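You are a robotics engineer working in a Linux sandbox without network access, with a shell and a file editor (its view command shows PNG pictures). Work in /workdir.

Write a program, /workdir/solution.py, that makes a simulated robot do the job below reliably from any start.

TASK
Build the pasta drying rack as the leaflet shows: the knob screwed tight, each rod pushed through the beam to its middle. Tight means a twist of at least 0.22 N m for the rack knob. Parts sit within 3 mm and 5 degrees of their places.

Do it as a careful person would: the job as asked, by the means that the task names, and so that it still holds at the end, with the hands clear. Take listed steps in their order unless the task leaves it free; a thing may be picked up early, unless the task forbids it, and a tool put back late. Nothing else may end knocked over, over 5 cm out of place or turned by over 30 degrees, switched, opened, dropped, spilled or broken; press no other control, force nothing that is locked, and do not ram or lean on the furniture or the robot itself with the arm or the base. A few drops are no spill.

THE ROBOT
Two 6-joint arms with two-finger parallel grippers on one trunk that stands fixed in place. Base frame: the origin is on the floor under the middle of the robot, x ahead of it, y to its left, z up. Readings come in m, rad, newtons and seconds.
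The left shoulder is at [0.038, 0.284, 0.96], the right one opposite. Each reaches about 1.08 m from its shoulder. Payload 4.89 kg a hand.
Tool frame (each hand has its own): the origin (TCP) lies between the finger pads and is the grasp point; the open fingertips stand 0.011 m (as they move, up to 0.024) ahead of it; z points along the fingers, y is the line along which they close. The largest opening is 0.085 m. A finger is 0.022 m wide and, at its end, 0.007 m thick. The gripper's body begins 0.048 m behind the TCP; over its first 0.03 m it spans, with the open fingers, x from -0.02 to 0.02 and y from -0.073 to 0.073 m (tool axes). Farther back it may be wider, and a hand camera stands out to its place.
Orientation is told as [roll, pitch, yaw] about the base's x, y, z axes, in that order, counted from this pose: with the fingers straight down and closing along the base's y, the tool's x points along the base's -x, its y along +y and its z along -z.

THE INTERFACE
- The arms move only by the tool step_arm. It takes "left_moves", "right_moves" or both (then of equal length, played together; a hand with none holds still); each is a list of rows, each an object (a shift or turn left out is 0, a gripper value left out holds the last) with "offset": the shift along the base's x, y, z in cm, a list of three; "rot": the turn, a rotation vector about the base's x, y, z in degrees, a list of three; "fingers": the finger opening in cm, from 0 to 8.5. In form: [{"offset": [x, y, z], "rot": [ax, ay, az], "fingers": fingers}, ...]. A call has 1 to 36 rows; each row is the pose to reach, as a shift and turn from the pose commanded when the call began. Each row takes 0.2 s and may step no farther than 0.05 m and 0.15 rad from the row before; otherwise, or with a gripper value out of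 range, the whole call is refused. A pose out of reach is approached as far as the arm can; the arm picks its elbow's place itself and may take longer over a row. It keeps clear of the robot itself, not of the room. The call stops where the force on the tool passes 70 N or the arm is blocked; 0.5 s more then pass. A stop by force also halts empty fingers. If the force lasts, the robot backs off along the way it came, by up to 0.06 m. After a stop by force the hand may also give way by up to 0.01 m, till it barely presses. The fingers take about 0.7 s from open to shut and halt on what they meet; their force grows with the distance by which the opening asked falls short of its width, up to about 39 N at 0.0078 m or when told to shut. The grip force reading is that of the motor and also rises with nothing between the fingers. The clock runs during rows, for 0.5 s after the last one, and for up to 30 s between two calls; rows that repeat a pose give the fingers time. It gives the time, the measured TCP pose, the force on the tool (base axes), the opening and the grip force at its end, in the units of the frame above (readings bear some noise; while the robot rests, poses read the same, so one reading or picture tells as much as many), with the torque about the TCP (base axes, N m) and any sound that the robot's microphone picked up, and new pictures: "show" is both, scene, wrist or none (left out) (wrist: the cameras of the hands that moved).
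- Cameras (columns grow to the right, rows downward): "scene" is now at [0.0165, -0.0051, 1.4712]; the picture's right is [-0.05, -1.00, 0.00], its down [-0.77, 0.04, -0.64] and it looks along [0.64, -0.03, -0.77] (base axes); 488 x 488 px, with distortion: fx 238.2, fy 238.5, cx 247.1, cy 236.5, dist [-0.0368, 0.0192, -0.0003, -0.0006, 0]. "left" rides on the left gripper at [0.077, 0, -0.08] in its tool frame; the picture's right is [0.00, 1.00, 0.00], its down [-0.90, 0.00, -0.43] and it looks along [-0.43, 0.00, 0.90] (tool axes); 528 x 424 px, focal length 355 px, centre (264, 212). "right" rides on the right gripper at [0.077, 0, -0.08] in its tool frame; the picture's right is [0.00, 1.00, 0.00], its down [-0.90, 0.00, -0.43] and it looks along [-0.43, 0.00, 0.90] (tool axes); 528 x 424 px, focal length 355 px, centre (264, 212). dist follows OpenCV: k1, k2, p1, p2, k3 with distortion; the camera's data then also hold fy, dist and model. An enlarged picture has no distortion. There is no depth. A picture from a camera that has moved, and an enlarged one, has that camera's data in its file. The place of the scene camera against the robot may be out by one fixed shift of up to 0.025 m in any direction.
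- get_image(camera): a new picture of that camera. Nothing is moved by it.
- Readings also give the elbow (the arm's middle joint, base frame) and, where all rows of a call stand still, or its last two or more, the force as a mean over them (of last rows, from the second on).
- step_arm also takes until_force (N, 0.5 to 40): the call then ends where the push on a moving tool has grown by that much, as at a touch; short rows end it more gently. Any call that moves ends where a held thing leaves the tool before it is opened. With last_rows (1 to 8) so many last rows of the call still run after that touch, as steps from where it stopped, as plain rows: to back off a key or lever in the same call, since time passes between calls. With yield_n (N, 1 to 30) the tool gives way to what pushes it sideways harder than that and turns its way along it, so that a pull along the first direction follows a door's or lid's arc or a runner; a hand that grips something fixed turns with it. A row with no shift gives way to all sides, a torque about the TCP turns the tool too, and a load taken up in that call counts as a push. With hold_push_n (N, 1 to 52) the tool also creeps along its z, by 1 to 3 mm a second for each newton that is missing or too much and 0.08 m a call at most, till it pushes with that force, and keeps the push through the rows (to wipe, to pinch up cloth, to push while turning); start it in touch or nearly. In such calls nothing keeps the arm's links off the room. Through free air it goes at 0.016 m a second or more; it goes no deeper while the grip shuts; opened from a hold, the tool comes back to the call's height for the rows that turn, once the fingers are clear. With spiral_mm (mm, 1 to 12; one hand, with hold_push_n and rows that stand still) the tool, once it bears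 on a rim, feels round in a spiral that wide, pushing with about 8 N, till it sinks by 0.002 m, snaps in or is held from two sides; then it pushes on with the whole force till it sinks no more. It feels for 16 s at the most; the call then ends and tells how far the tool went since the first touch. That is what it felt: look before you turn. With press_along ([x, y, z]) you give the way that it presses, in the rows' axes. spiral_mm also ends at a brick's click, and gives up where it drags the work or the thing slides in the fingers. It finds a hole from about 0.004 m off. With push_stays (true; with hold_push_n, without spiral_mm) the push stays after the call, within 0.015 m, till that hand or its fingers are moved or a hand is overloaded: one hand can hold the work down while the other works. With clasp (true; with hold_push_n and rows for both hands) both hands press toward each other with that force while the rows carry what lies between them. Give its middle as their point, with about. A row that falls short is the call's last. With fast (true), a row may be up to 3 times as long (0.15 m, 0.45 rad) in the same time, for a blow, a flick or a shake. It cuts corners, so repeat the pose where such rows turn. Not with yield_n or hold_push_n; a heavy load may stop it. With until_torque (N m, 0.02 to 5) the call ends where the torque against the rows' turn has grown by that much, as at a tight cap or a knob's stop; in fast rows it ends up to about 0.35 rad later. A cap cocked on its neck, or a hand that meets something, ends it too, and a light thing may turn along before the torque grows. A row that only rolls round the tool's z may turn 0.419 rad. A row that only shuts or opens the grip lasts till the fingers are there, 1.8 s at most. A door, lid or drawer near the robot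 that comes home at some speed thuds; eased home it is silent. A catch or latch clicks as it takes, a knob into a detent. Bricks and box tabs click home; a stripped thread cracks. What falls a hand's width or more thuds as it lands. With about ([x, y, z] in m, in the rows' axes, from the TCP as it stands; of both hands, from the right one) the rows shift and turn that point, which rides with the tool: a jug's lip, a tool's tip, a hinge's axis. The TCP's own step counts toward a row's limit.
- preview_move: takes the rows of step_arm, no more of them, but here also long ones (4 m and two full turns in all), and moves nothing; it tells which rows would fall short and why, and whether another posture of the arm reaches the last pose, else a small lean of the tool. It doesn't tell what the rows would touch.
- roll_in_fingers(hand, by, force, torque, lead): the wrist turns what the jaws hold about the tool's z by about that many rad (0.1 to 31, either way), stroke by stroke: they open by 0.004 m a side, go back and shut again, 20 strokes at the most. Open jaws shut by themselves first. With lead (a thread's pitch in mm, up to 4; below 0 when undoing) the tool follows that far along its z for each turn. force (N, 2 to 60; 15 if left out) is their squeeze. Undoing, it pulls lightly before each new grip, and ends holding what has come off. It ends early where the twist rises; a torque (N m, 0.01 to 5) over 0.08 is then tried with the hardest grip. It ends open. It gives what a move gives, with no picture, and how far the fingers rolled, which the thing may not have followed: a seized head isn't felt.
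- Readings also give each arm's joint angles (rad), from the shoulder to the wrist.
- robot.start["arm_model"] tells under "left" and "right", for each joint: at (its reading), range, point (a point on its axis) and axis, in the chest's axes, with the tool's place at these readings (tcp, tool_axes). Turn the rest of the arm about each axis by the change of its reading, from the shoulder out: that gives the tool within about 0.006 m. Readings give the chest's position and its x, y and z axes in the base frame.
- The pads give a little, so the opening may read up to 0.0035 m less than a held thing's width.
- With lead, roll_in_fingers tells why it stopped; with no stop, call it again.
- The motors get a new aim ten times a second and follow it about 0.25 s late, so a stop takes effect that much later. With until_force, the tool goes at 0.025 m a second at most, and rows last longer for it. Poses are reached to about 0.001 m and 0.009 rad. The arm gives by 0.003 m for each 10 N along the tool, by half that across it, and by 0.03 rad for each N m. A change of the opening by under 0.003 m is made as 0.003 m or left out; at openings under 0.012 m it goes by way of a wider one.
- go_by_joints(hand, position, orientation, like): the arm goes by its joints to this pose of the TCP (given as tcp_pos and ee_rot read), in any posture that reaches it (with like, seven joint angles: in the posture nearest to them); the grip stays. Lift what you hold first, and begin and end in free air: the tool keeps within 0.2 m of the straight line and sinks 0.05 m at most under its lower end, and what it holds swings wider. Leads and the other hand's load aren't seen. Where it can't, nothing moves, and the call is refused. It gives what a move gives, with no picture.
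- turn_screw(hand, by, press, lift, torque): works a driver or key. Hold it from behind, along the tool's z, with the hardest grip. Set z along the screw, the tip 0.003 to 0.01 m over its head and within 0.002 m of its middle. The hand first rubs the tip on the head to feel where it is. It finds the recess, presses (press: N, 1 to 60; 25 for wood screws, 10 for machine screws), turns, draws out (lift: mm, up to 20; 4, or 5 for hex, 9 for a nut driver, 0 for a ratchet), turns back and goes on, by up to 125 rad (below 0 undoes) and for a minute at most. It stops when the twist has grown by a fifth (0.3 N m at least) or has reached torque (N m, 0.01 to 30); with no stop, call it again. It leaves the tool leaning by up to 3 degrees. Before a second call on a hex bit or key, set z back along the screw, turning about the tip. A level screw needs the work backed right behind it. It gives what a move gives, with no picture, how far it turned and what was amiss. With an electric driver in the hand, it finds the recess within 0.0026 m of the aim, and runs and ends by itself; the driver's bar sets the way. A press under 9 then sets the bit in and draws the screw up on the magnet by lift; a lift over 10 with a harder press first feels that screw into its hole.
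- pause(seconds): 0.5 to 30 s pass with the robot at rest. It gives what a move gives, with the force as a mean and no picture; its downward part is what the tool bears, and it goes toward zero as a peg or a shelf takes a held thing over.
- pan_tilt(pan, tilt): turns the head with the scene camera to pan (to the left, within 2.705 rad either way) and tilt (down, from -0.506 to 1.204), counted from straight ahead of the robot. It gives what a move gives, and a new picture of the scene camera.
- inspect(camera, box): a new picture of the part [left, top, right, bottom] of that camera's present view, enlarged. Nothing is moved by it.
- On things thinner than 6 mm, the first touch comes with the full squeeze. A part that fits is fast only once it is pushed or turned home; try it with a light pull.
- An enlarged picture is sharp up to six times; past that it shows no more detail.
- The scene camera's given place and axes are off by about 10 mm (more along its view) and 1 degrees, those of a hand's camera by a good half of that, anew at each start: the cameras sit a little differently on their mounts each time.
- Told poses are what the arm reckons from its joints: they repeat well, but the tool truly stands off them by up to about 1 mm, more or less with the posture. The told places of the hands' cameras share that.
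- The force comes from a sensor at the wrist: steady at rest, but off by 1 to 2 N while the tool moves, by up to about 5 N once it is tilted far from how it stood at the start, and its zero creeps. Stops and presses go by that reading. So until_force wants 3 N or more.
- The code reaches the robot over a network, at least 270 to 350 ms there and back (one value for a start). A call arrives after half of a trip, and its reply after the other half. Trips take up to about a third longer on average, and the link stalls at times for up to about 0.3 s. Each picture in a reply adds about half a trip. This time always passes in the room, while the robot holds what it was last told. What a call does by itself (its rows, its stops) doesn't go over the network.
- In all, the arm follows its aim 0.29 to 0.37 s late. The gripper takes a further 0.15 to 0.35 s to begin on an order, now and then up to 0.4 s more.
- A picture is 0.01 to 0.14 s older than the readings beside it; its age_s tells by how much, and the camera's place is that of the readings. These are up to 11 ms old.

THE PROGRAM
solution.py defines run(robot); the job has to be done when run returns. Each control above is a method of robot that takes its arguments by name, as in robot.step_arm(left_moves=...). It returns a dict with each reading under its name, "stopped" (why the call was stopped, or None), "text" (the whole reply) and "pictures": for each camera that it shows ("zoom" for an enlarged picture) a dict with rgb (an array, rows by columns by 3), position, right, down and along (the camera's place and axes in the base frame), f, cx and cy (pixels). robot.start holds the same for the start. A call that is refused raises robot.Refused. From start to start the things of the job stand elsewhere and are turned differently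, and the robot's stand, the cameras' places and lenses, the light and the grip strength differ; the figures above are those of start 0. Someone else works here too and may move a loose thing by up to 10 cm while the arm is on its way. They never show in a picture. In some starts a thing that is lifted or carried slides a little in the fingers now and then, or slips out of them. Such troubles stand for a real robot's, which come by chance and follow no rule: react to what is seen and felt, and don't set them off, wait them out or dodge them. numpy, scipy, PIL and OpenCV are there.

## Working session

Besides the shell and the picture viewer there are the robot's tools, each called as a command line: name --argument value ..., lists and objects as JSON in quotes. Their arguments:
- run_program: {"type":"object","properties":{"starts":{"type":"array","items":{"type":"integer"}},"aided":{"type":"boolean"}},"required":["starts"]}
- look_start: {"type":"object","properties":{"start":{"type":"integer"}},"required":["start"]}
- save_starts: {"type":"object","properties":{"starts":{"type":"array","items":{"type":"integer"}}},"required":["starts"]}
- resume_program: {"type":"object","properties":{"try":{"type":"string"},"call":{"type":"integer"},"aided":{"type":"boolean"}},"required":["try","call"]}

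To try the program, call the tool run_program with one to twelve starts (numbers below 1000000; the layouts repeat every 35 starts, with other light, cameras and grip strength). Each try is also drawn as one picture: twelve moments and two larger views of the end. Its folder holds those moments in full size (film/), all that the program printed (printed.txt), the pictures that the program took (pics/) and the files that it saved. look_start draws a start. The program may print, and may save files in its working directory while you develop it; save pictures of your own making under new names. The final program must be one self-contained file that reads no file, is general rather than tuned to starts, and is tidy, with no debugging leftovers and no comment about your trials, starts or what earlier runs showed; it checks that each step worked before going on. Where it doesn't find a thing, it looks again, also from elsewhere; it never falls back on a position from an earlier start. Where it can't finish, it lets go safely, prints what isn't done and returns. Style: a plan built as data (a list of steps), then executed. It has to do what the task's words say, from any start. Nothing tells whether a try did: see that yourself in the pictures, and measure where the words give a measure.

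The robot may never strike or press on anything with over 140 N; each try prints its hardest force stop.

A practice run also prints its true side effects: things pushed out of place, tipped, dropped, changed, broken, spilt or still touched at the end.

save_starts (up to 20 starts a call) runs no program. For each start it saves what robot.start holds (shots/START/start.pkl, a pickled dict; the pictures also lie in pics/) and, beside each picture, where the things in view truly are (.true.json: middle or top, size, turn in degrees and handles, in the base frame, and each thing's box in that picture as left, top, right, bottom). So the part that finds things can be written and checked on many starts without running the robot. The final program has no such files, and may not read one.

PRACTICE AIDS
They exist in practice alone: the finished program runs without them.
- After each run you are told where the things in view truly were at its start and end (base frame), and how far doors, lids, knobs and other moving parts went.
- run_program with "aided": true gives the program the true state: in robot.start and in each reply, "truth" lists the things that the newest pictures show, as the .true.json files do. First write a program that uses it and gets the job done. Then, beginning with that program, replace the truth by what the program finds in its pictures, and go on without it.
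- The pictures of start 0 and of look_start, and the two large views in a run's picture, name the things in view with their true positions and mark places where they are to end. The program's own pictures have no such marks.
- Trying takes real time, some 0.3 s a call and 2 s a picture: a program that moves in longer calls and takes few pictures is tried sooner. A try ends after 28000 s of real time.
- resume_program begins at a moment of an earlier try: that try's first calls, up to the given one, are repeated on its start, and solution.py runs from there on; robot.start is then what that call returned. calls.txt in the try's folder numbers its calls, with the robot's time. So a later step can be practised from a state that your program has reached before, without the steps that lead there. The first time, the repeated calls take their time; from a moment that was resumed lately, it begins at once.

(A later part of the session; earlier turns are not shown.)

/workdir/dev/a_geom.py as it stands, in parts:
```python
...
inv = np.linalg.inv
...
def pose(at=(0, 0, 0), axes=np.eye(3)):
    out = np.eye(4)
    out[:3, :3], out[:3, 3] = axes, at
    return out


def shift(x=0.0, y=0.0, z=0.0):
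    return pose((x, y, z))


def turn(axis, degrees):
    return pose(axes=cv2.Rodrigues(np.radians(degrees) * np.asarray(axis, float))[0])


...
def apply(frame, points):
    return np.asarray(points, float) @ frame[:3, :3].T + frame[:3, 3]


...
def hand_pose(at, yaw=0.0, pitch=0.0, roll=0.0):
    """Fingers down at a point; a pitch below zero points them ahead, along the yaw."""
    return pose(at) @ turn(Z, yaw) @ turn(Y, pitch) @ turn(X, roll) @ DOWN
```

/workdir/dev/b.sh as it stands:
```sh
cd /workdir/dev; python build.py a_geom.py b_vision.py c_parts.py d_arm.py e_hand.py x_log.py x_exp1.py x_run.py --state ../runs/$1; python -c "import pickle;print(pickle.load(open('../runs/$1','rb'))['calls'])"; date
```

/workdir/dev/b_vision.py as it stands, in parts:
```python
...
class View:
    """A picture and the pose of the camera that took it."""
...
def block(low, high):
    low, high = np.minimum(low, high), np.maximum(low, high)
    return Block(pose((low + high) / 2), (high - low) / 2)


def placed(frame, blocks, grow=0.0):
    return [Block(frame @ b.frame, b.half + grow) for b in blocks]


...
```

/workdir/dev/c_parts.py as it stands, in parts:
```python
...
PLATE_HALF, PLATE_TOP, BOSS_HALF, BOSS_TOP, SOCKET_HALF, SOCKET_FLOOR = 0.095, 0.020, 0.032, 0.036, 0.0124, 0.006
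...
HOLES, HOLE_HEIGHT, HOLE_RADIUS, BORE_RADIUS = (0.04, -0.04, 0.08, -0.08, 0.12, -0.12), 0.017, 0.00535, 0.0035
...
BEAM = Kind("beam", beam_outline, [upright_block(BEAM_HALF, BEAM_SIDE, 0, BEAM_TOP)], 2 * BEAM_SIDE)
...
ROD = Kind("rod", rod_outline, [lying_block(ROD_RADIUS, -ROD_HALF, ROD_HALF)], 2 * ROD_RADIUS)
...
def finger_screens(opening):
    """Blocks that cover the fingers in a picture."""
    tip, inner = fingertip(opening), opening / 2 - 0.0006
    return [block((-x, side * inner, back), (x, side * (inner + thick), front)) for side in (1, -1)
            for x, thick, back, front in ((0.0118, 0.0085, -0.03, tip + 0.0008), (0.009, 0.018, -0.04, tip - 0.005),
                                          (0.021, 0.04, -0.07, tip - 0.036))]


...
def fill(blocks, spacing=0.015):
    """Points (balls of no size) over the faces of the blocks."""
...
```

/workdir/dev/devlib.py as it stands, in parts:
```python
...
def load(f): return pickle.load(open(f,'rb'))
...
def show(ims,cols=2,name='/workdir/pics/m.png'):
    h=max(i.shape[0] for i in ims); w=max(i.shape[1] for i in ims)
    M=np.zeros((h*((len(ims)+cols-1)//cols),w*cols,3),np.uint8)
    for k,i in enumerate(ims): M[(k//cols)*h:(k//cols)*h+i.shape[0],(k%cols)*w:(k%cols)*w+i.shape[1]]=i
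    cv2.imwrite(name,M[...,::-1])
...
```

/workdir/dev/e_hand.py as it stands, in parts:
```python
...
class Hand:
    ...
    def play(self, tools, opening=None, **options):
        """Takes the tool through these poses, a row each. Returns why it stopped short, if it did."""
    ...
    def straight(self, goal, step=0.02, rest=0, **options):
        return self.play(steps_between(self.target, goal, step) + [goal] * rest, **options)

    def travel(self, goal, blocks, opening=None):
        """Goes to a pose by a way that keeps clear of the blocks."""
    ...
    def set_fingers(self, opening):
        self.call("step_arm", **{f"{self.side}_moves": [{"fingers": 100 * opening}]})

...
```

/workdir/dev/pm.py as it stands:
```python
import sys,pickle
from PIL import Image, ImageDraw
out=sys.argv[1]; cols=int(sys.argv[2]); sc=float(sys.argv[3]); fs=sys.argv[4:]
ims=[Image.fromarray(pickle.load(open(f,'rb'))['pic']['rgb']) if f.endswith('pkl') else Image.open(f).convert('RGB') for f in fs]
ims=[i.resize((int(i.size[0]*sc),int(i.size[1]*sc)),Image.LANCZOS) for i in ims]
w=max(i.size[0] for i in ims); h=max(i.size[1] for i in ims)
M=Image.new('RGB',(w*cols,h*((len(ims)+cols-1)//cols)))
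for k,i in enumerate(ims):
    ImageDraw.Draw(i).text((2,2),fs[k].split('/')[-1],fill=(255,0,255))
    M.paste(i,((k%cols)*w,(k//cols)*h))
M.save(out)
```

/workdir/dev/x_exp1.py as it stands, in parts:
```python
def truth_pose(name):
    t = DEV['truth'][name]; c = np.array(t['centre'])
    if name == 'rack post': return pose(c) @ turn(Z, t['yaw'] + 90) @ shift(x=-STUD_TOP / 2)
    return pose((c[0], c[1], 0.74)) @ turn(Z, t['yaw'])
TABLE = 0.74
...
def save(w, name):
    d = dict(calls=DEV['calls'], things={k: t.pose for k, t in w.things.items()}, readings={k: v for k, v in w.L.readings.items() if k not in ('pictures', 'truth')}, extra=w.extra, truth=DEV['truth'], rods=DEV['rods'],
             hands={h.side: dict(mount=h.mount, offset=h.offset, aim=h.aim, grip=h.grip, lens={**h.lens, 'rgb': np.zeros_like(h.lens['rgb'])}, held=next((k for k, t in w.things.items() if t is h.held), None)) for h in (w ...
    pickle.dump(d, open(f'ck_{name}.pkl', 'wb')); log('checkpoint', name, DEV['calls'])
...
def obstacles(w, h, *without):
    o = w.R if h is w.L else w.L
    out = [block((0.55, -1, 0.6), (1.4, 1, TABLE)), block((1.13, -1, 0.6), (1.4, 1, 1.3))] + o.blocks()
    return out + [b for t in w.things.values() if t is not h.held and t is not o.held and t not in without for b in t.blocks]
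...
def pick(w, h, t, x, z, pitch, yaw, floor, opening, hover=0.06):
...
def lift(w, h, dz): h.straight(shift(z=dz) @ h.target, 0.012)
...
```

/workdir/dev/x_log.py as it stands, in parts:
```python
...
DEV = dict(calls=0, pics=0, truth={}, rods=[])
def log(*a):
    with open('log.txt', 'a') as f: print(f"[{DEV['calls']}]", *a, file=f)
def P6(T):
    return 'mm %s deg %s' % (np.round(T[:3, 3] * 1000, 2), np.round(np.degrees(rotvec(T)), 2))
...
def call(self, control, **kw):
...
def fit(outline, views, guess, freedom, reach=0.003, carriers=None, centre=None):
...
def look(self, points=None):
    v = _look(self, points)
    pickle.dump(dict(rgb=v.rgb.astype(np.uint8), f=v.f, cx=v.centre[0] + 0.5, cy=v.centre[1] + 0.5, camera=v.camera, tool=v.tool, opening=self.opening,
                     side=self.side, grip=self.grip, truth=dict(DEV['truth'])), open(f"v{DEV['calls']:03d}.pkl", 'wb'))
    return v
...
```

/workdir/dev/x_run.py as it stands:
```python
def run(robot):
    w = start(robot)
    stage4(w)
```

```bash
cd /workdir; cat runs/011_start0/log.txt | cut -c1-200 | grep -v "step_arm {'left_moves': [0-9]*} " ; python dev/pm.py pics/m.png 4 0.5 $(ls runs/011_start0/f*.jpg | sort | tail -20)
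```

```text
[73]   fit f073_001_beam support 1.00 180 moved mm [-0.68 -0.15  0.38] deg [ 0.   -0.02  0.01]
[73] located beam mm [703.68 268.61 740.38] deg [ -0.01  -0.01 -74.99]
[75]     step_arm {'left_moves': 4, 'until_force': 6} t 141.4 at [0.7033 0.2699 0.7722] F [-0.7  0.4  0.6] M [-0.05 -0.08  0.01] o 0.0451 0.0 
[75] grasp miss mm [-0.03  0.17  0.23] deg [ 0.14  0.08 -0.04] None
[76] closed miss mm [-0.02  0.07  0.13] deg [ 0.14  0.08 -0.04]
[76] grip mm [ 3.45  0.   32.18] deg [  -0.   -170.08   -0.  ]
[77]   fit f077_002_beam support 1.00 101 moved mm [-0.01 -0.03  0.25] deg [0.02 0.11 0.08]
[77] in hand beam mm [ 3.41 -0.03 31.93] deg [  -0.12 -169.97    0.04]
[81]   fit f081_003_beam support 1.00 101 moved mm [-0.06 -0.05  0.26] deg [0.02 0.21 0.09]
[81] in hand beam mm [ 3.46 -0.05 31.91] deg [  -0.13 -169.88    0.03]
[82]   fit f082_004_rack support 0.92 293 moved mm [ 0.47 -1.16 -1.79] deg [ 0.07 -0.09 -1.56]
[84]   fit f084_005_rack support 0.90 274 moved mm [ 0.49  0.39 -2.02] deg [ 0.04 -0.17  0.63]
[84]   fit f084_006_rack support 0.77 562 moved mm [-0.8  -0.41  0.12] deg [ 0.05 -0.27 -0.7 ]
[84] top mm [739.09 -19.25 980.32] deg [ -0.13  -0.24 -50.48] vs base mm [ -0.8   -0.41 241.12] deg [ 0.05 -0.27 -0.7 ]
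[84] checkpoint beamhover 84
[86] above mm [-0.13 -0.34 49.93] deg [-0.09 -0.09  0.28]
[87]     step_arm {'left_moves': 19, 'until_force': 5} t 163.9 at [ 0.7379 -0.0184  1.0074] F [-0.5 -0.6  1.5] M [ 0.15 -0.01  0.  ] o 0.026 38.4 stopped in row 19 (left hand): the force on the tool c
[87] down mm [ 0.4  -0.04  1.23] deg [-0.09 -0.09  0.28]
[88]     step_arm {'left_moves': 6, 'until_force': 12} t 166.2 at [ 0.7378 -0.0184  1.0073] F [ 0.5 -0.5  2.1] M [0.1  0.05 0.01] o 0.026 38.8 stopped in row 6 (left hand): the force on the tool chang
[88] pressed mm [ 0.37 -0.05 -4.87] deg [ 0.02 -0.15  0.3 ]
[90] checkpoint beam 90
[92]   fit f092_007_spacer support 1.00 81 moved mm [-0.17  0.78  0.8 ] deg [-0.   -0.02 -0.  ]
[92] located spacer mm [847.11 205.79 740.8 ] deg [ -0.    -0.02 -20.  ]
[94]     step_arm {'left_moves': 4, 'until_force': 6} t 178.8 at [0.8466 0.2053 0.765 ] F [-1.1 -0.3  0.1] M [ 0.07 -0.16  0.  ] o 0.0403 0.1 
[94] grasp miss mm [0.38 0.31 0.03] deg [0.12 0.18 0.06] None
[95] closed miss mm [ 0.34  0.21 -0.07] deg [0.12 0.18 0.06]
[95] grip mm [-0.42 -0.   24.28] deg [ -0.   179.82   0.  ]
[96]   fit f096_008_spacer support 0.82 76 moved mm [ 0.06 -0.    0.23] deg [ 0.04  0.02 -0.  ]
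[96] in hand spacer mm [-0.48 -0.   24.05] deg [  0.   179.84  -0.06]
[100]   fit f100_009_spacer support 0.82 74 moved mm [ 0.1  -0.01  0.21] deg [ 0.02 -0.01  0.  ]
[100] in hand spacer mm [-0.52 -0.01 24.07] deg [  0.   179.81  -0.04]
[101]   fit f101_010_rack support 0.97 116 moved mm [-0.08 -0.07  1.18] deg [0.07 0.03 0.35]
[103]   fit f103_011_rack support 0.97 190 moved mm [-0.17  0.66  0.19] deg [0.2  0.35 0.22]
[103]   fit f103_012_rack support 0.92 303 moved mm [-0.41  0.01  1.38] deg [0.2  0.3  0.33]
[103] top mm [738.83 -18.92 981.69] deg [  0.19  -0.05 -50.15] vs base mm [ -1.22  -0.4  242.49] deg [ 0.25  0.03 -0.37]
[105] above mm [-0.24 -0.05 19.65] deg [0.09 0.15 0.03]
[106]     step_arm {'left_moves': 9, 'until_force': 5} t 198.9 at [ 0.7378 -0.0204  1.0304] F [-0.9 -0.6  1.5] M [ 0.09 -0.12  0.  ] o 0.0249 38.4 stopped in row 9 (left hand): the force on the tool c
[106] down mm [-0.34 -0.46  0.35] deg [0.09 0.15 0.03]
[108] checkpoint spacer 108
[110]   fit f110_013_knob support 1.00 100 moved mm [-0.85  1.1   0.35] deg [-0.01  0.02 -0.  ]
[110] located knob mm [795.58 166.32 740.35] deg [ -0.     0.02 -20.  ]
[112]     step_arm {'left_moves': 4, 'until_force': 6} t 211.7 at [0.7952 0.1651 0.7681] F [-0.4 -0.1  0.5] M [ 0.04 -0.06  0.  ] o 0.0504 0.0 
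[112] grasp miss mm [-0.01 -0.33  0.97] deg [ 0.15 -0.15  0.15] None
[113] closed miss mm [-0.1  -0.29  0.97] deg [ 0.15 -0.15  0.15]
[113] grip mm [ 0.18 -0.   27.92] deg [   0.   -179.85   -0.  ]
[114]   fit f114_014_knob support 0.98 85 moved mm [ 0.16 -0.02  0.24] deg [-0.   -0.06  0.  ]
[114] in hand knob mm [ 0.02 -0.02 27.68] deg [  -0.   -179.91   -0.  ]
[118]   fit f118_015_knob support 0.93 85 moved mm [ 0.18 -0.    0.19] deg [0.03 0.01 0.  ]
[118] in hand knob mm [-0.01 -0.   27.74] deg [   0.   -179.84    0.05]
[119]   fit f119_016_rack support 0.73 157 moved mm [ 0.62 -0.1  -0.29] deg [0.05 0.01 0.01]
[121]   fit f121_017_rack support 0.94 211 moved mm [ 0.48  0.23 -0.59] deg [ 0.12  0.14 -0.09]
[121]   fit f121_018_rack support 0.84 367 moved mm [ 0.34 -0.01 -0.11] deg [ 0.19  0.19 -0.  ]
[121] top mm [739.04 -19.2  981.58] deg [  0.45   0.05 -50.15] vs base mm [ -0.87  -0.41 242.38] deg [ 0.43  0.22 -0.38]
[123] above mm [-0.1  -0.67 11.92] deg [-0.3  -0.03 -0.11]
[124]     step_arm {'left_moves': 6, 'until_force': 5} t 231.7 at [ 0.7378 -0.0206  1.048 ] F [-0.7 -0.3  0.8] M [ 0.04 -0.15  0.02] o 0.0333 38.8 stopped in row 5 (left hand): the force on the tool c
[124] down mm [-0.58 -0.57  6.92] deg [-0.3  -0.03 -0.11]
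[124] checkpoint knobon 124
```

View /workdir/pics/m.png

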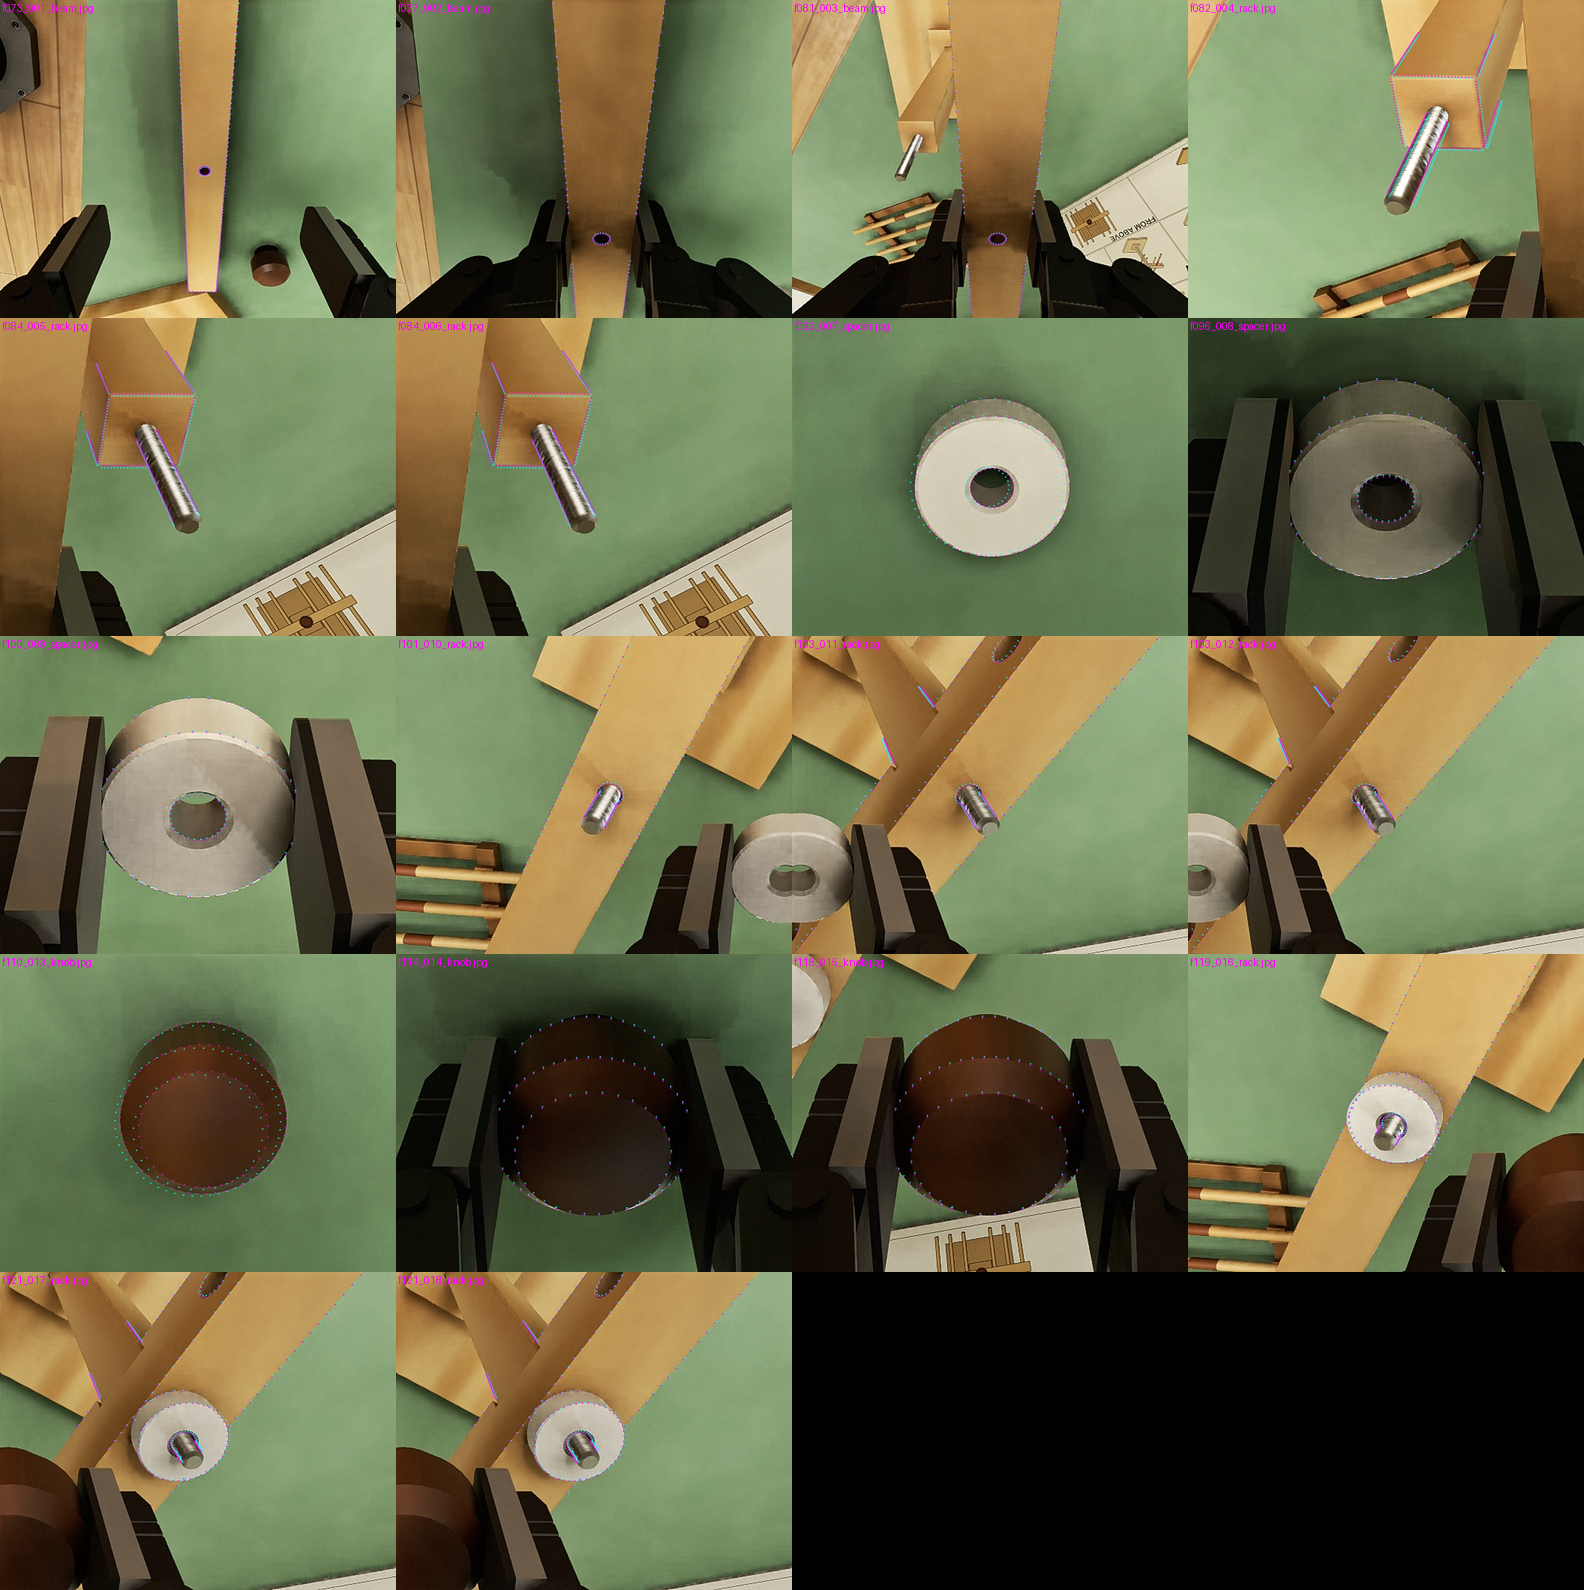

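```bash
cd /workdir/dev; cat >> x_exp1.py <<'E'
def tr(n): t = DEV['truth'].get(n); log('truth', n, t and {k: v for k, v in t.items() if k not in ('box', 'name', 'size')})
def stage5(w):
    L, R, T = w.L, w.R, w.things
    for k in range(3):
        r = L.call('roll_in_fingers', hand='left', by=25, lead=1.0, torque=0.3, force=15)
        log(r['text']); log('tool', P6(L.tool)); L.aim = L.told
        v = L.look(); tr('rack knob'); tr('pasta rack base'); tr('rack beam')
        if 'twist' in r['text'] or r['stopped']: break
    L.held = L.grip = None
    T['knob'].pose = w.extra['top'] @ shift(z=0.032)
    L.straight(shift(z=0.035) @ L.target, opening=0.06)
    L.look()
    save(w, 'tight')
E
sed -i 's/stage4/stage5/' x_run.py; sh b.sh 011_start0/ck_knobon.pkl; python dry.py
```

```text
124
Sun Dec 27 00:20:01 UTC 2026
dry run done 132
```

resume_program --try "011_start0" --call 124 --aided true

```text
start 0: the program ran to its end; ended at 408 s after 8 calls; force stops 0; side effects: none; picture: runs/012_start0/film.png
truly, at the start (base frame, m): pasta rack base middle [0.76, -0.092, 0.758], turned -21.0 degrees; rack post middle [0.839, 0.074, 0.752], turned -92.0 degrees; rack beam middle [0.704, 0.268, 0.755], turned 105.0 degrees; spacer ring middle [0.847, 0.205, 0.744], turned -158.0 degrees; drying rod middle [0.841, -0.351, 0.757], turned -25.0 degrees; drying rod middle [0.878, -0.368, 0.757], turned -25.0 degrees; drying rod middle [0.914, -0.385, 0.757], turned -25.0 degrees; drying rod middle [0.95, -0.402, 0.757], turned -25.0 degrees; drying rod middle [0.986, -0.419, 0.757], turned -25.0 degrees; drying rod middle [1.022, -0.436, 0.757], turned -25.0 degrees; rack knob middle [0.796, 0.165, 0.753], turned -165.0 degrees
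truly, at the end (base frame, m): pasta rack base middle [0.741, -0.019, 0.758], turned -61.0 degrees; rack post middle [0.741, -0.019, 0.884], turned -149.0 degrees; rack beam middle [0.741, -0.018, 0.99], turned 121.0 degrees; spacer ring middle [0.74, -0.018, 1.009], turned -167.0 degrees; drying rod middle [0.841, -0.351, 0.757], turned -25.0 degrees; drying rod middle [0.878, -0.368, 0.757], turned -25.0 degrees; drying rod middle [0.914, -0.385, 0.757], turned -25.0 degrees; drying rod middle [0.95, -0.402, 0.757], turned -25.0 degrees; drying rod middle [0.986, -0.419, 0.757], turned -25.0 degrees; drying rod middle [1.022, -0.436, 0.757], turned -25.0 degrees; rack knob middle [0.741, -0.019, 1.027], turned 166.0 degrees
```

```bash
cd /workdir; cat runs/012_start0/log.txt | cut -c1-700 | grep -v "^right_\|^chest\|^head\|elbow"
```

```text
[125]     roll_in_fingers {'hand': 'left', 'by': 25, 'lead': 1.0, 'torque': 0.3, 'force': 15} t 300.0 at [ 0.7395 -0.0206  1.0465] F [-0.5 -0.4 -0.8] M [ 0.05 -0.08  0.  ] o 0.0493 0.0  fingers rolled: 18.326 strokes: 7
[125] clock: 300.0
left_tcp_pos: [0.7395, -0.0206, 1.0465]
left_ee_rot: [-0.002, 0.012, -2.971]
left_wrist_force: [-0.5, -0.4, -0.8]
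left_mean force: [-0.51, -0.52, -0.7]
left_torque: [0.05, -0.08, 0.0]
left_opening: 0.0493
left_grip_force: 0.0
left_joint angles: [0.412, 0.803, 0.0, 0.684, 1.497, 1.578, -2.559]
fingers rolled: 18.326
strokes: 7
[125] tool mm [ 739.62  -21.43 1046.73] deg [-179.15  -15.27   -1.14]
[126] truth rack knob {'centre': [0.74, -0.02, 1.03], 'yaw': -136.0, 'tilt': 0, 'foot_top_z': [1.017, 1.044]}
[126] truth pasta rack base {'centre': [0.74, -0.02, 0.758], 'yaw': -50.0, 'tilt': 0, 'foot_top_z': [0.74, 0.776]}
[126] truth rack beam {'centre': [0.739, -0.02, 0.99], 'yaw': 129.0, 'tilt': 0, 'foot_top_z': [0.975, 1.005]}
[127]     roll_in_fingers {'hand': 'left', 'by': 25, 'lead': 1.0, 'torque': 0.3, 'force': 15} t 367.0 at [ 0.7395 -0.0194  1.0452] F [-0.2 -0.8  0.3] M [ 0.09 -0.04  0.02] o 0.0496 0.1  fingers rolled: 15.708 strokes: 6
[127] clock: 367.0
left_tcp_pos: [0.7395, -0.0194, 1.0452]
left_ee_rot: [0.003, 0.007, -2.967]
left_wrist_force: [-0.2, -0.8, 0.3]
left_mean force: [-0.34, -0.73, 0.1]
left_torque: [0.09, -0.04, 0.02]
left_opening: 0.0496
left_grip_force: 0.1
left_joint angles: [0.408, 0.803, 0.0, 0.689, 1.499, 1.571, -2.56]
fingers rolled: 15.708
strokes: 6
[127] tool mm [ 739.59  -18.35 1045.03] deg [179.1   15.65   0.59]
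[128] truth rack knob {'centre': [0.74, -0.02, 1.028], 'yaw': 49.0, 'tilt': 0, 'foot_top_z': [1.014, 1.041]}
[128] truth pasta rack base {'centre': [0.74, -0.02, 0.758], 'yaw': -50.0, 'tilt': 0, 'foot_top_z': [0.74, 0.776]}
[128] truth rack beam {'centre': [0.74, -0.02, 0.99], 'yaw': 129.0, 'tilt': 0, 'foot_top_z': [0.975, 1.005]}
[129]     roll_in_fingers {'hand': 'left', 'by': 25, 'lead': 1.0, 'torque': 0.3, 'force': 15} t 404.5 at [ 0.7392 -0.0195  1.0461] F [-0.4 -0.4  0. ] M [ 0.06 -0.06  0.01] o 0.0504 0.0 the twist at the wrist rose to the torque asked for fingers rolled: 4.067 strokes: 4
[129] clock: 404.5
left_tcp_pos: [0.7392, -0.0195, 1.0461]
left_ee_rot: [0.008, -0.014, 0.279]
left_wrist_force: [-0.4, -0.4, 0.0]
left_mean force: [-0.34, -0.26, -0.09]
left_torque: [0.06, -0.06, 0.01]
left_opening: 0.0504
left_grip_force: 0.0
left_joint angles: [0.412, 0.805, 0.0, 0.681, 1.492, 1.587, 0.691]
fingers rolled: 4.067
strokes: 4
stopped: the twist at the wrist rose to the torque asked for
[129] tool mm [ 739.03  -20.7  1046.63] deg [-24.8  177.5    1.02]
[130] truth rack knob {'centre': [0.741, -0.019, 1.027], 'yaw': 166.0, 'tilt': 0, 'foot_top_z': [1.014, 1.041]}
[130] truth pasta rack base {'centre': [0.741, -0.019, 0.758], 'yaw': -61.0, 'tilt': 0, 'foot_top_z': [0.74, 0.776]}
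[130] truth rack beam {'centre': [0.741, -0.018, 0.99], 'yaw': 121.0, 'tilt': 0, 'foot_top_z': [0.975, 1.005]}
[131]     step_arm {'left_moves': 2} t 407.0 at [ 0.7387 -0.0195  1.081 ] F [-0.6 -0.1 -0.5] M [ 0.   -0.08  0.01] o 0.0605 0.0 
[132] checkpoint tight 132
```

```bash
cd /workdir/dev; cat >> x_exp1.py <<'E'
def rod_pick(w, k, roll=0):
    R, t = w.R, w.things[f'rod{k}']
    t.pose = t.pose @ turn(X, roll)
    pick(w, R, t, -0.042, 0, -25, 0, TABLE + 0.003, 0.028)
    lift(w, R, 0.05)
    return t
def rod_aim(w, y):
    R, beam = w.R, w.things['beam']
    seat = lambda x: beam.pose @ shift(y, 0, HOLE_HEIGHT) @ turn(Z, -90) @ shift(x=x) @ inv(R.grip)
    R.travel(shift(z=0.11) @ seat(-0.04), obstacles(w, R))
    v = R.look()
    f = fit(ROD.outline, [v], R.grip, (0.002, 0.0003, 0.002, 0, 2, 0.3), 0.002, [v.tool]); R.grip = f.pose
    v.screens += placed(v.tool @ R.grip, ROD.blocks, 0.001) + w.things['knob'].blocks
    beam.pose = fit(BEAM.outline, [v], beam.pose, (0.005, 0.005, 0.002, 0.5, 0.5, 2), 0.005).pose
    log('beam', P6(beam.pose))
    R.straight(shift(z=0.06) @ seat(-0.16)); R.straight(seat(-0.16)); R.straight(seat(-0.143), rest=2)
    hole = beam.pose @ shift(y, 0, HOLE_HEIGHT) @ turn(Z, -90)
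    v = R.look(apply(hole, fill([block((-0.04, -0.015, -0.015), (0, 0.015, 0.015))])[:, :3]))
    log('rod', P6(inv(hole) @ R.tool @ R.grip))
    fit(ROD.outline, [v], R.grip, (0.002, 0.0003, 0.002, 0, 2, 0.3), 0.001, [v.tool])
    fit(BEAM.outline, [v], beam.pose, (0.001, 0.001, 0.001, 0.1, 0.1, 0.1), 0.001)
    return seat, hole
def stage6(w):
    L, R, T = w.L, w.R, w.things
    L.straight(shift(z=-0.035) @ L.target, rest=1); L.set_fingers(0)
    L.play([L.target] * 5, hold_push_n=15)
    L.aim = L.told
    a0 = L.told
    for tq in (0.15, 0.3):
        L.play([L.target @ turn(Z, 1.5 * k) for k in range(1, 15)], hold_push_n=15, until_torque=tq)
        L.aim = L.told
        log('turned', P6(inv(a0) @ L.told)); L.call('pause', seconds=0.5)
    L.set_fingers(0.06); L.straight(shift(z=0.035) @ L.target); L.look(); tr('rack knob'); tr('pasta rack base'); tr('rack beam')
    T['base'].pose = truth_pose('pasta rack base'); T['post'].pose = T['base'].pose @ shift(z=SOCKET_FLOOR) @ turn(Y, -90)
    T['beam'].pose = shift(z=0.235) @ truth_pose('rack beam') @ turn(Z, 0)
    if T['beam'].pose[0, 1] > 0: T['beam'].pose = T['beam'].pose @ turn(Z, 180)
    L.travel(hand_pose((0.6, 0.4, 1.0)), obstacles(w, L))
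    t = rod_pick(w, 0)
    seat, hole = rod_aim(w, 0.04)
    save(w, 'rodaim')
    for x in (-0.131, -0.125, -0.115, -0.10, -0.07, -0.04, -0.02, -0.01, 0):
        s = R.straight(seat(x), 0.004, until_force=3)
        log('rod', P6(inv(hole) @ R.tool @ R.grip))
        if s: break
    R.look(); tr('pasta rack base'); tr('rack beam')
E
sed -i 's/stage5/stage6/' x_run.py; sh b.sh 012_start0/ck_tight.pkl; python dry.py; grep beam /tmp/dry/log.txt | tail -3
```

```text
132
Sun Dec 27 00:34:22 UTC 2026
dry run done 167
[153] beam mm [741. -18. 975.] deg [  0.   0. 121.]
[157]   fit f157_006_beam support 1.00 100 moved mm [-0.  0.  0.] deg [0. 0. 0.]
[167] truth rack beam {'centre': [0.741, -0.018, 0.99], 'yaw': 121.0, 'tilt': 0, 'foot_top_z': [0.975, 1.005]}
```

resume_program --try "012_start0" --call 132 --aided true

```text
start 0: the program ran to its end; ended at 461 s after 29 calls; force stops 0; side effects: pr rod1 is still touched; picture: runs/013_start0/film.png
truly, at the start (base frame, m): pasta rack base middle [0.76, -0.092, 0.758], turned -21.0 degrees; rack post middle [0.839, 0.074, 0.752], turned -92.0 degrees; rack beam middle [0.704, 0.268, 0.755], turned 105.0 degrees; spacer ring middle [0.847, 0.205, 0.744], turned -158.0 degrees; drying rod middle [0.841, -0.351, 0.757], turned -25.0 degrees; drying rod middle [0.878, -0.368, 0.757], turned -25.0 degrees; drying rod middle [0.914, -0.385, 0.757], turned -25.0 degrees; drying rod middle [0.95, -0.402, 0.757], turned -25.0 degrees; drying rod middle [0.986, -0.419, 0.757], turned -25.0 degrees; drying rod middle [1.022, -0.436, 0.757], turned -25.0 degrees; rack knob middle [0.796, 0.165, 0.753], turned -165.0 degrees
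truly, at the end (base frame, m): pasta rack base middle [0.743, -0.013, 0.758], turned -63.0 degrees; rack post middle [0.746, -0.013, 0.885], turned -153.0 degrees; rack beam middle [0.749, -0.011, 0.99], turned 117.0 degrees; spacer ring middle [0.749, -0.011, 1.01], turned -170.0 degrees; drying rod middle [0.615, -0.041, 0.993], turned -52.0 degrees; drying rod middle [0.877, -0.367, 0.757], turned -26.0 degrees; drying rod middle [0.913, -0.385, 0.757], turned -26.0 degrees; drying rod middle [0.949, -0.402, 0.757], turned -26.0 degrees; drying rod middle [0.985, -0.419, 0.757], turned -26.0 degrees; drying rod middle [1.021, -0.437, 0.757], turned -26.0 degrees; rack knob middle [0.75, -0.011, 1.028], turned 161.0 degrees
```

```bash
cd /workdir; cat runs/013_start0/log.txt | cut -c1-260; python dev/pm.py pics/m.png 3 0.66 $(ls runs/013_start0/f*.jpg | sort | tail -20) $(ls runs/013_start0/pics/*.png | tail -1)
```

```text
[133]     step_arm {'left_moves': 3} t 409.1 at [ 0.7392 -0.0194  1.0462] F [ 0.1 -0.1  0.4] M [0.   0.02 0.01] o 0.0605 0.0 
[134]     step_arm {'left_moves': 1} t 410.9 at [ 0.7392 -0.0193  1.0464] F [ 0.1 -0.2  0.5] M [0.05 0.03 0.  ] o 0.0336 38.7 
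[135]     step_arm {'left_moves': 5, 'hold_push_n': 15} t 412.9 at [ 0.7389 -0.0194  1.0463] F [-0.1 -0.1 14.5] M [ 0.08  0.01 -0.01] o 0.0336 39.8 
[136]     step_arm {'left_moves': 14, 'hold_push_n': 15, 'until_torque': 0.15} t 414.5 at [ 0.7392 -0.0194  1.0463] F [ 0.1 -0.5  1. ] M [ 0.04 -0.04 -0.01] o 0.0336 38.9 stopped in row 3 (left hand): the torque grew by the amount asked; the comm
[136] turned mm [-0.29 -0.08  0.01] deg [0.05 0.1  2.81]
[137]     pause {'seconds': 0.5} t 415.9 at [ 0.7392 -0.0194  1.0463] F [-0.5 -0.4  1.4] M [0.06 0.02 0.01] o 0.0336 38.7 
[138]     step_arm {'left_moves': 14, 'hold_push_n': 15, 'until_torque': 0.3} t 417.2 at [ 0.7393 -0.0194  1.0462] F [ 0.1 -0.1  0.6] M [-0.02 -0.13 -0.02] o 0.0336 38.6 stopped in row 3 (left hand): the torque grew by the amount asked; the comm
[138] turned mm [-0.38 -0.11  0.11] deg [ 0.24 -0.24  3.15]
[139]     pause {'seconds': 0.5} t 418.6 at [ 0.7393 -0.0193  1.0463] F [-0.1 -0.2  0.1] M [-0.08 -0.21 -0.01] o 0.0336 38.7 
[140]     step_arm {'left_moves': 1} t 420.4 at [ 0.7393 -0.0193  1.0462] F [-0.1  0.  -0.2] M [ 0.03 -0.02 -0.01] o 0.0605 0.1 
[141]     step_arm {'left_moves': 2} t 421.7 at [ 0.7393 -0.0194  1.0809] F [ 0.  -0.5 -0.6] M [ 0.09  0.01 -0.01] o 0.0605 0.0 
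[142] truth rack knob {'centre': [0.74, -0.019, 1.027], 'yaw': 163.0, 'tilt': 0, 'foot_top_z': [1.014, 1.041]}
[142] truth pasta rack base {'centre': [0.741, -0.019, 0.758], 'yaw': -61.0, 'tilt': 0, 'foot_top_z': [0.74, 0.776]}
[142] truth rack beam {'centre': [0.741, -0.019, 0.99], 'yaw': 119.0, 'tilt': 0, 'foot_top_z': [0.975, 1.005]}
[143]     step_arm {'left_moves': 21} t 427.4 at [0.5997 0.3994 0.9993] F [-0.3 -0.2 -0.3] M [ 0.03 -0.03  0.  ] o 0.0605 0.1 
[144]     step_arm {'right_moves': 14} t 431.2 at [ 0.8099 -0.4165  0.8233] F [-0.6 -1.2  0.5] M [ 0.14 -0.06  0.02] o 0.0851 0.0 
[145]   fit f145_001_rod support 0.96 259 moved mm [-1.22 -1.07 -0.18] deg [-0.    0.02 -0.37]
[145] located rod mm [ 841.45 -352.56  756.82] deg [-0.01  0.02 64.63]
[146]     step_arm {'right_moves': 2} t 433.6 at [ 0.8145 -0.4079  0.8007] F [-0.5 -1.5  0.1] M [ 0.2  -0.05  0.01] o 0.0283 0.1 
[147]     step_arm {'right_moves': 4, 'until_force': 6} t 436.2 at [ 0.8202 -0.3953  0.7714] F [-0.6 -1.7  1.2] M [ 0.19 -0.05  0.02] o 0.0283 0.1 stopped in row 4 (right hand): the force on the tool changed by as much as 
[147] grasp miss mm [-0.61  0.52 -2.98] deg [-0.04  0.26  0.07] stopped in row 4 (right hand): the force on the tool changed by as much as was asked; the commanded pose now lies on the row's line, as far along as the tool got
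[148]     step_arm {'right_moves': 1} t 438.0 at [ 0.8201 -0.3954  0.7719] F [-0.9 -1.1  2.1] M [ 0.22 -0.07  0.01] o 0.0101 38.8 
[148] closed miss mm [-0.7   0.57 -3.49] deg [0.01 0.2  0.17]
[148] grip mm [-37.49   0.    33.79] deg [  -0.  -155.2    0. ]
[149]   fit f149_002_rod support 0.99 203 moved mm [-1.18 -0.01  0.35] deg [-0.    0.08 -0.  ]
[149] in hand rod mm [-36.56  -0.01  32.97] deg [   0.   -155.12   -0.  ]
[150]     step_arm {'right_moves': 5} t 440.5 at [ 0.8203 -0.3952  0.8212] F [-0.9 -1.3 -0.2] M [ 0.2  -0.1  -0.02] o 0.0101 38.1 
[151]     step_arm {'right_moves': 26} t 447.0 at [ 0.6761 -0.02    1.171 ] F [ 0.  -1.6  0.7] M [0.19 0.07 0.1 ] o 0.0101 39.1 
[152]     step_arm {'right_moves': 4} t 448.8 at [ 0.6443 -0.026   1.1171] F [-0.1 -1.2  0.4] M [0.17 0.04 0.08] o 0.0101 39.3 
[153]   fit f153_003_rod support 0.90 201 moved mm [ 2.39  0.17 -1.4 ] deg [-0.    1.25  0.12]
[153]   fit f153_004_beam support 0.99 342 moved mm [-1.16  0.57  0.05] deg [-0.29  0.16  0.12]
[153] beam mm [741.07 -20.29 975.05] deg [ -0.35  -0.2  119.12]
[154]     step_arm {'right_moves': 7} t 451.7 at [ 0.5375 -0.0869  1.0657] F [ 0.1 -1.1  0.3] M [0.14 0.06 0.05] o 0.0101 38.4 
[155]     step_arm {'right_moves': 4} t 453.5 at [ 0.5371 -0.0866  1.0066] F [-0.2 -1.3  0.6] M [0.16 0.03 0.07] o 0.0101 38.6 
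[156]     step_arm {'right_moves': 3} t 455.0 at [ 0.5518 -0.0783  1.0063] F [-0.5 -1.6  0.3] M [ 0.2  -0.03  0.06] o 0.0101 39.3 
[157] rod mm [-142.98    1.07    0.19] deg [-0.03  0.13  0.03]
[157]   fit f157_005_rod support 0.92 124 moved mm [ 0.   -0.15  1.85] deg [-0.  -0.5 -0.1]
[157]   fit f157_006_beam support 0.56 41 moved mm [ 0.05 -0.69 -0.4 ] deg [ 0.04 -0.   -0.  ]
[157] checkpoint rodaim 157
[158]     step_arm {'right_moves': 4, 'until_force': 3} t 457.3 at [ 0.5626 -0.0728  1.0064] F [-0.4 -1.6 -0.1] M [ 0.23 -0.03  0.08] o 0.0101 39.2 
[158] rod mm [-130.86    0.62    0.23] deg [-0.03  0.13  0.03]
[159]     step_arm {'right_moves': 2, 'until_force': 3} t 458.7 at [ 0.5678 -0.0699  1.0066] F [-0.7 -2.1  0.1] M [ 0.25 -0.04  0.07] o 0.0101 38.8 
[159] rod mm [-124.91    0.62    0.4 ] deg [-0.03  0.13  0.03]
[160]     step_arm {'right_moves': 3, 'until_force': 3} t 460.4 at [ 0.5733 -0.066   1.0067] F [-0.9 -1.9 -0.1] M [0.18 0.01 0.02] o 0.0101 39.7 stopped in row 3 (right hand): the force on the tool changed by as much as 
[160] rod mm [-118.21    1.59    0.47] deg [0.02 0.13 0.29]
[161] truth pasta rack base {'centre': [0.743, -0.013, 0.758], 'yaw': -63.0, 'tilt': 0, 'foot_top_z': [0.74, 0.776]}
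[161] truth rack beam {'centre': [0.749, -0.012, 0.99], 'yaw': 117.0, 'tilt': 1, 'foot_top_z': [0.974, 1.006]}
```

View /workdir/pics/m.png

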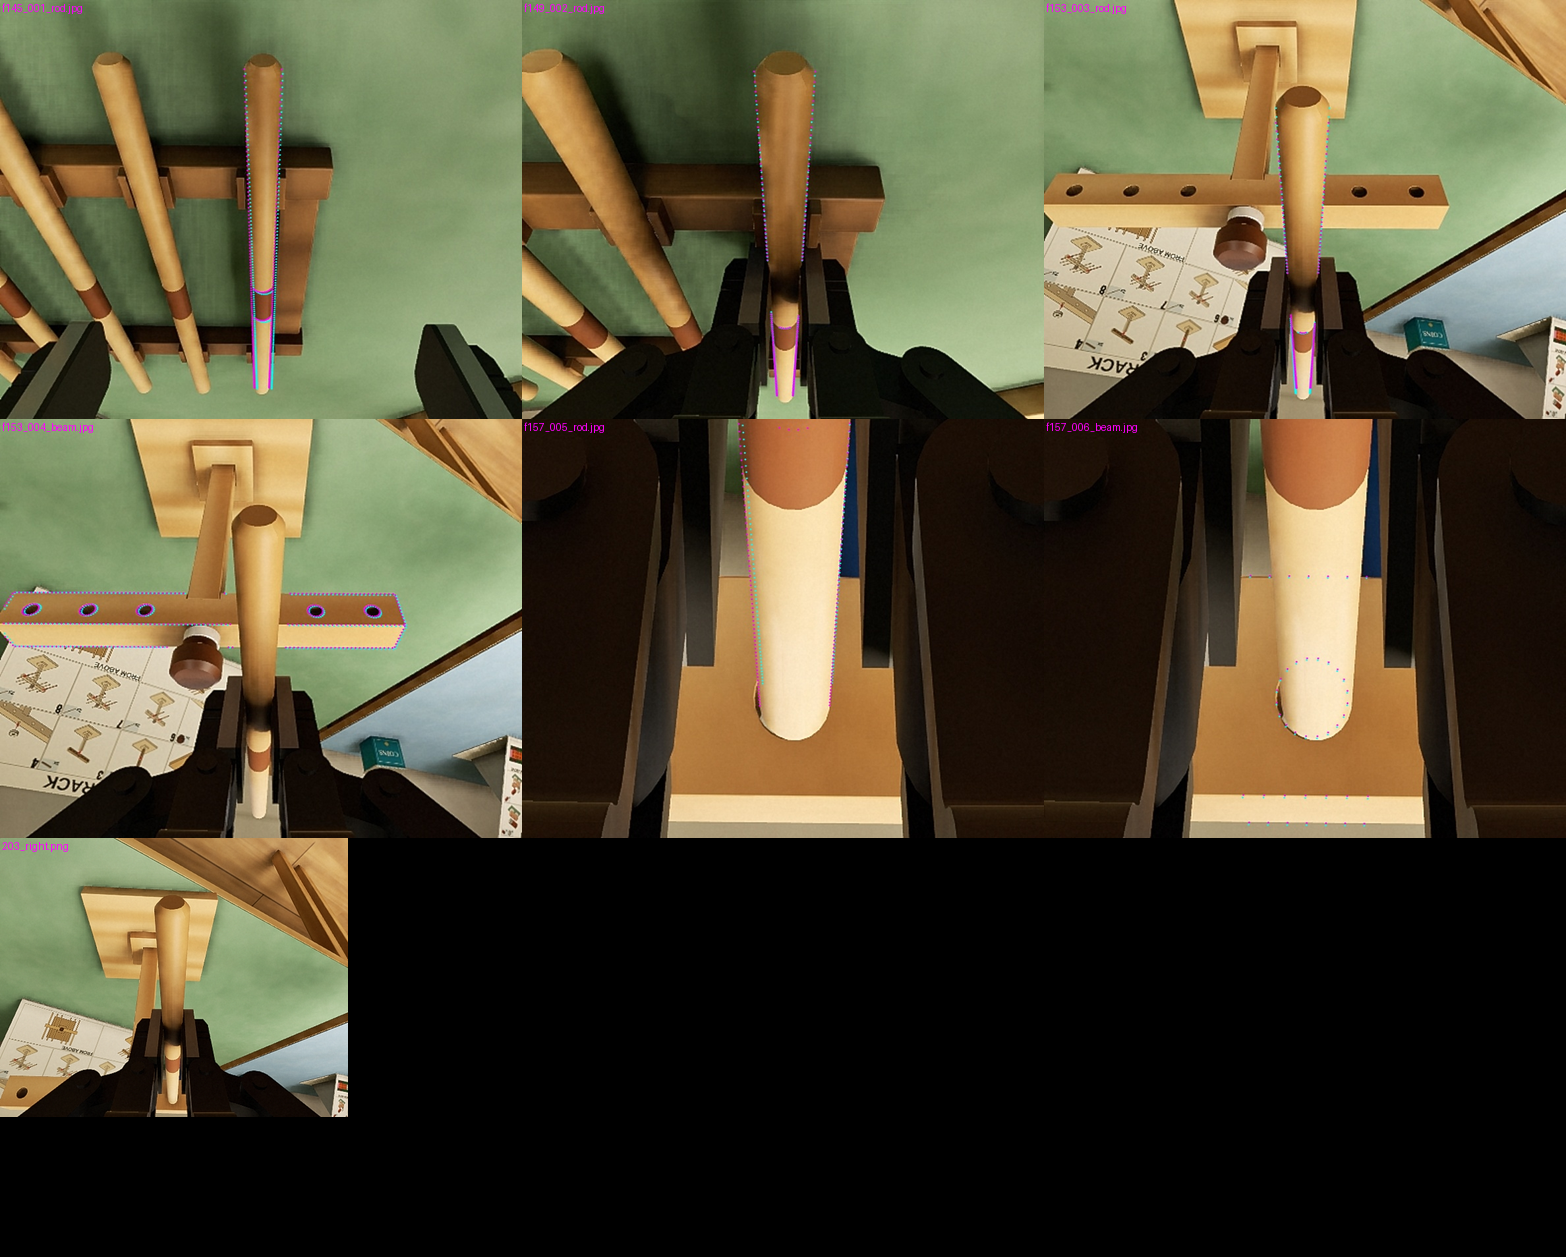

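```bash
cd /workdir/dev; cat >> devlib.py <<'E'
def lv(f):
    d=load(f); v=View(d,d['camera'],d['tool'],placed(d['tool'],finger_screens(d['opening']))); v.d=d; return v
def crop(img,box,s):
    return cv2.resize(img[box[1]:box[3],box[0]:box[2]],None,fx=s,fy=s,interpolation=cv2.INTER_CUBIC)
E
python - <<'E'
from devlib import *
a=load('../runs/013_start0/v153.pkl')['rgb']; b=load('../runs/013_start0/v149.pkl')['rgb']; c=load('../runs/005_start0/p022_right.pkl')['pic']['rgb'];d=load('../runs/013_start0/v145.pkl')['rgb']
show([crop(a,(210,70,320,170),6),crop(a,(210,320,320,420),6),crop(b,(210,30,320,130),6),crop(c,(80,110,190,210),6),crop(d,(220,130,350,240),5),crop(a,(10,150,120,250),6)],3)
E
```

```text
(no output)
```

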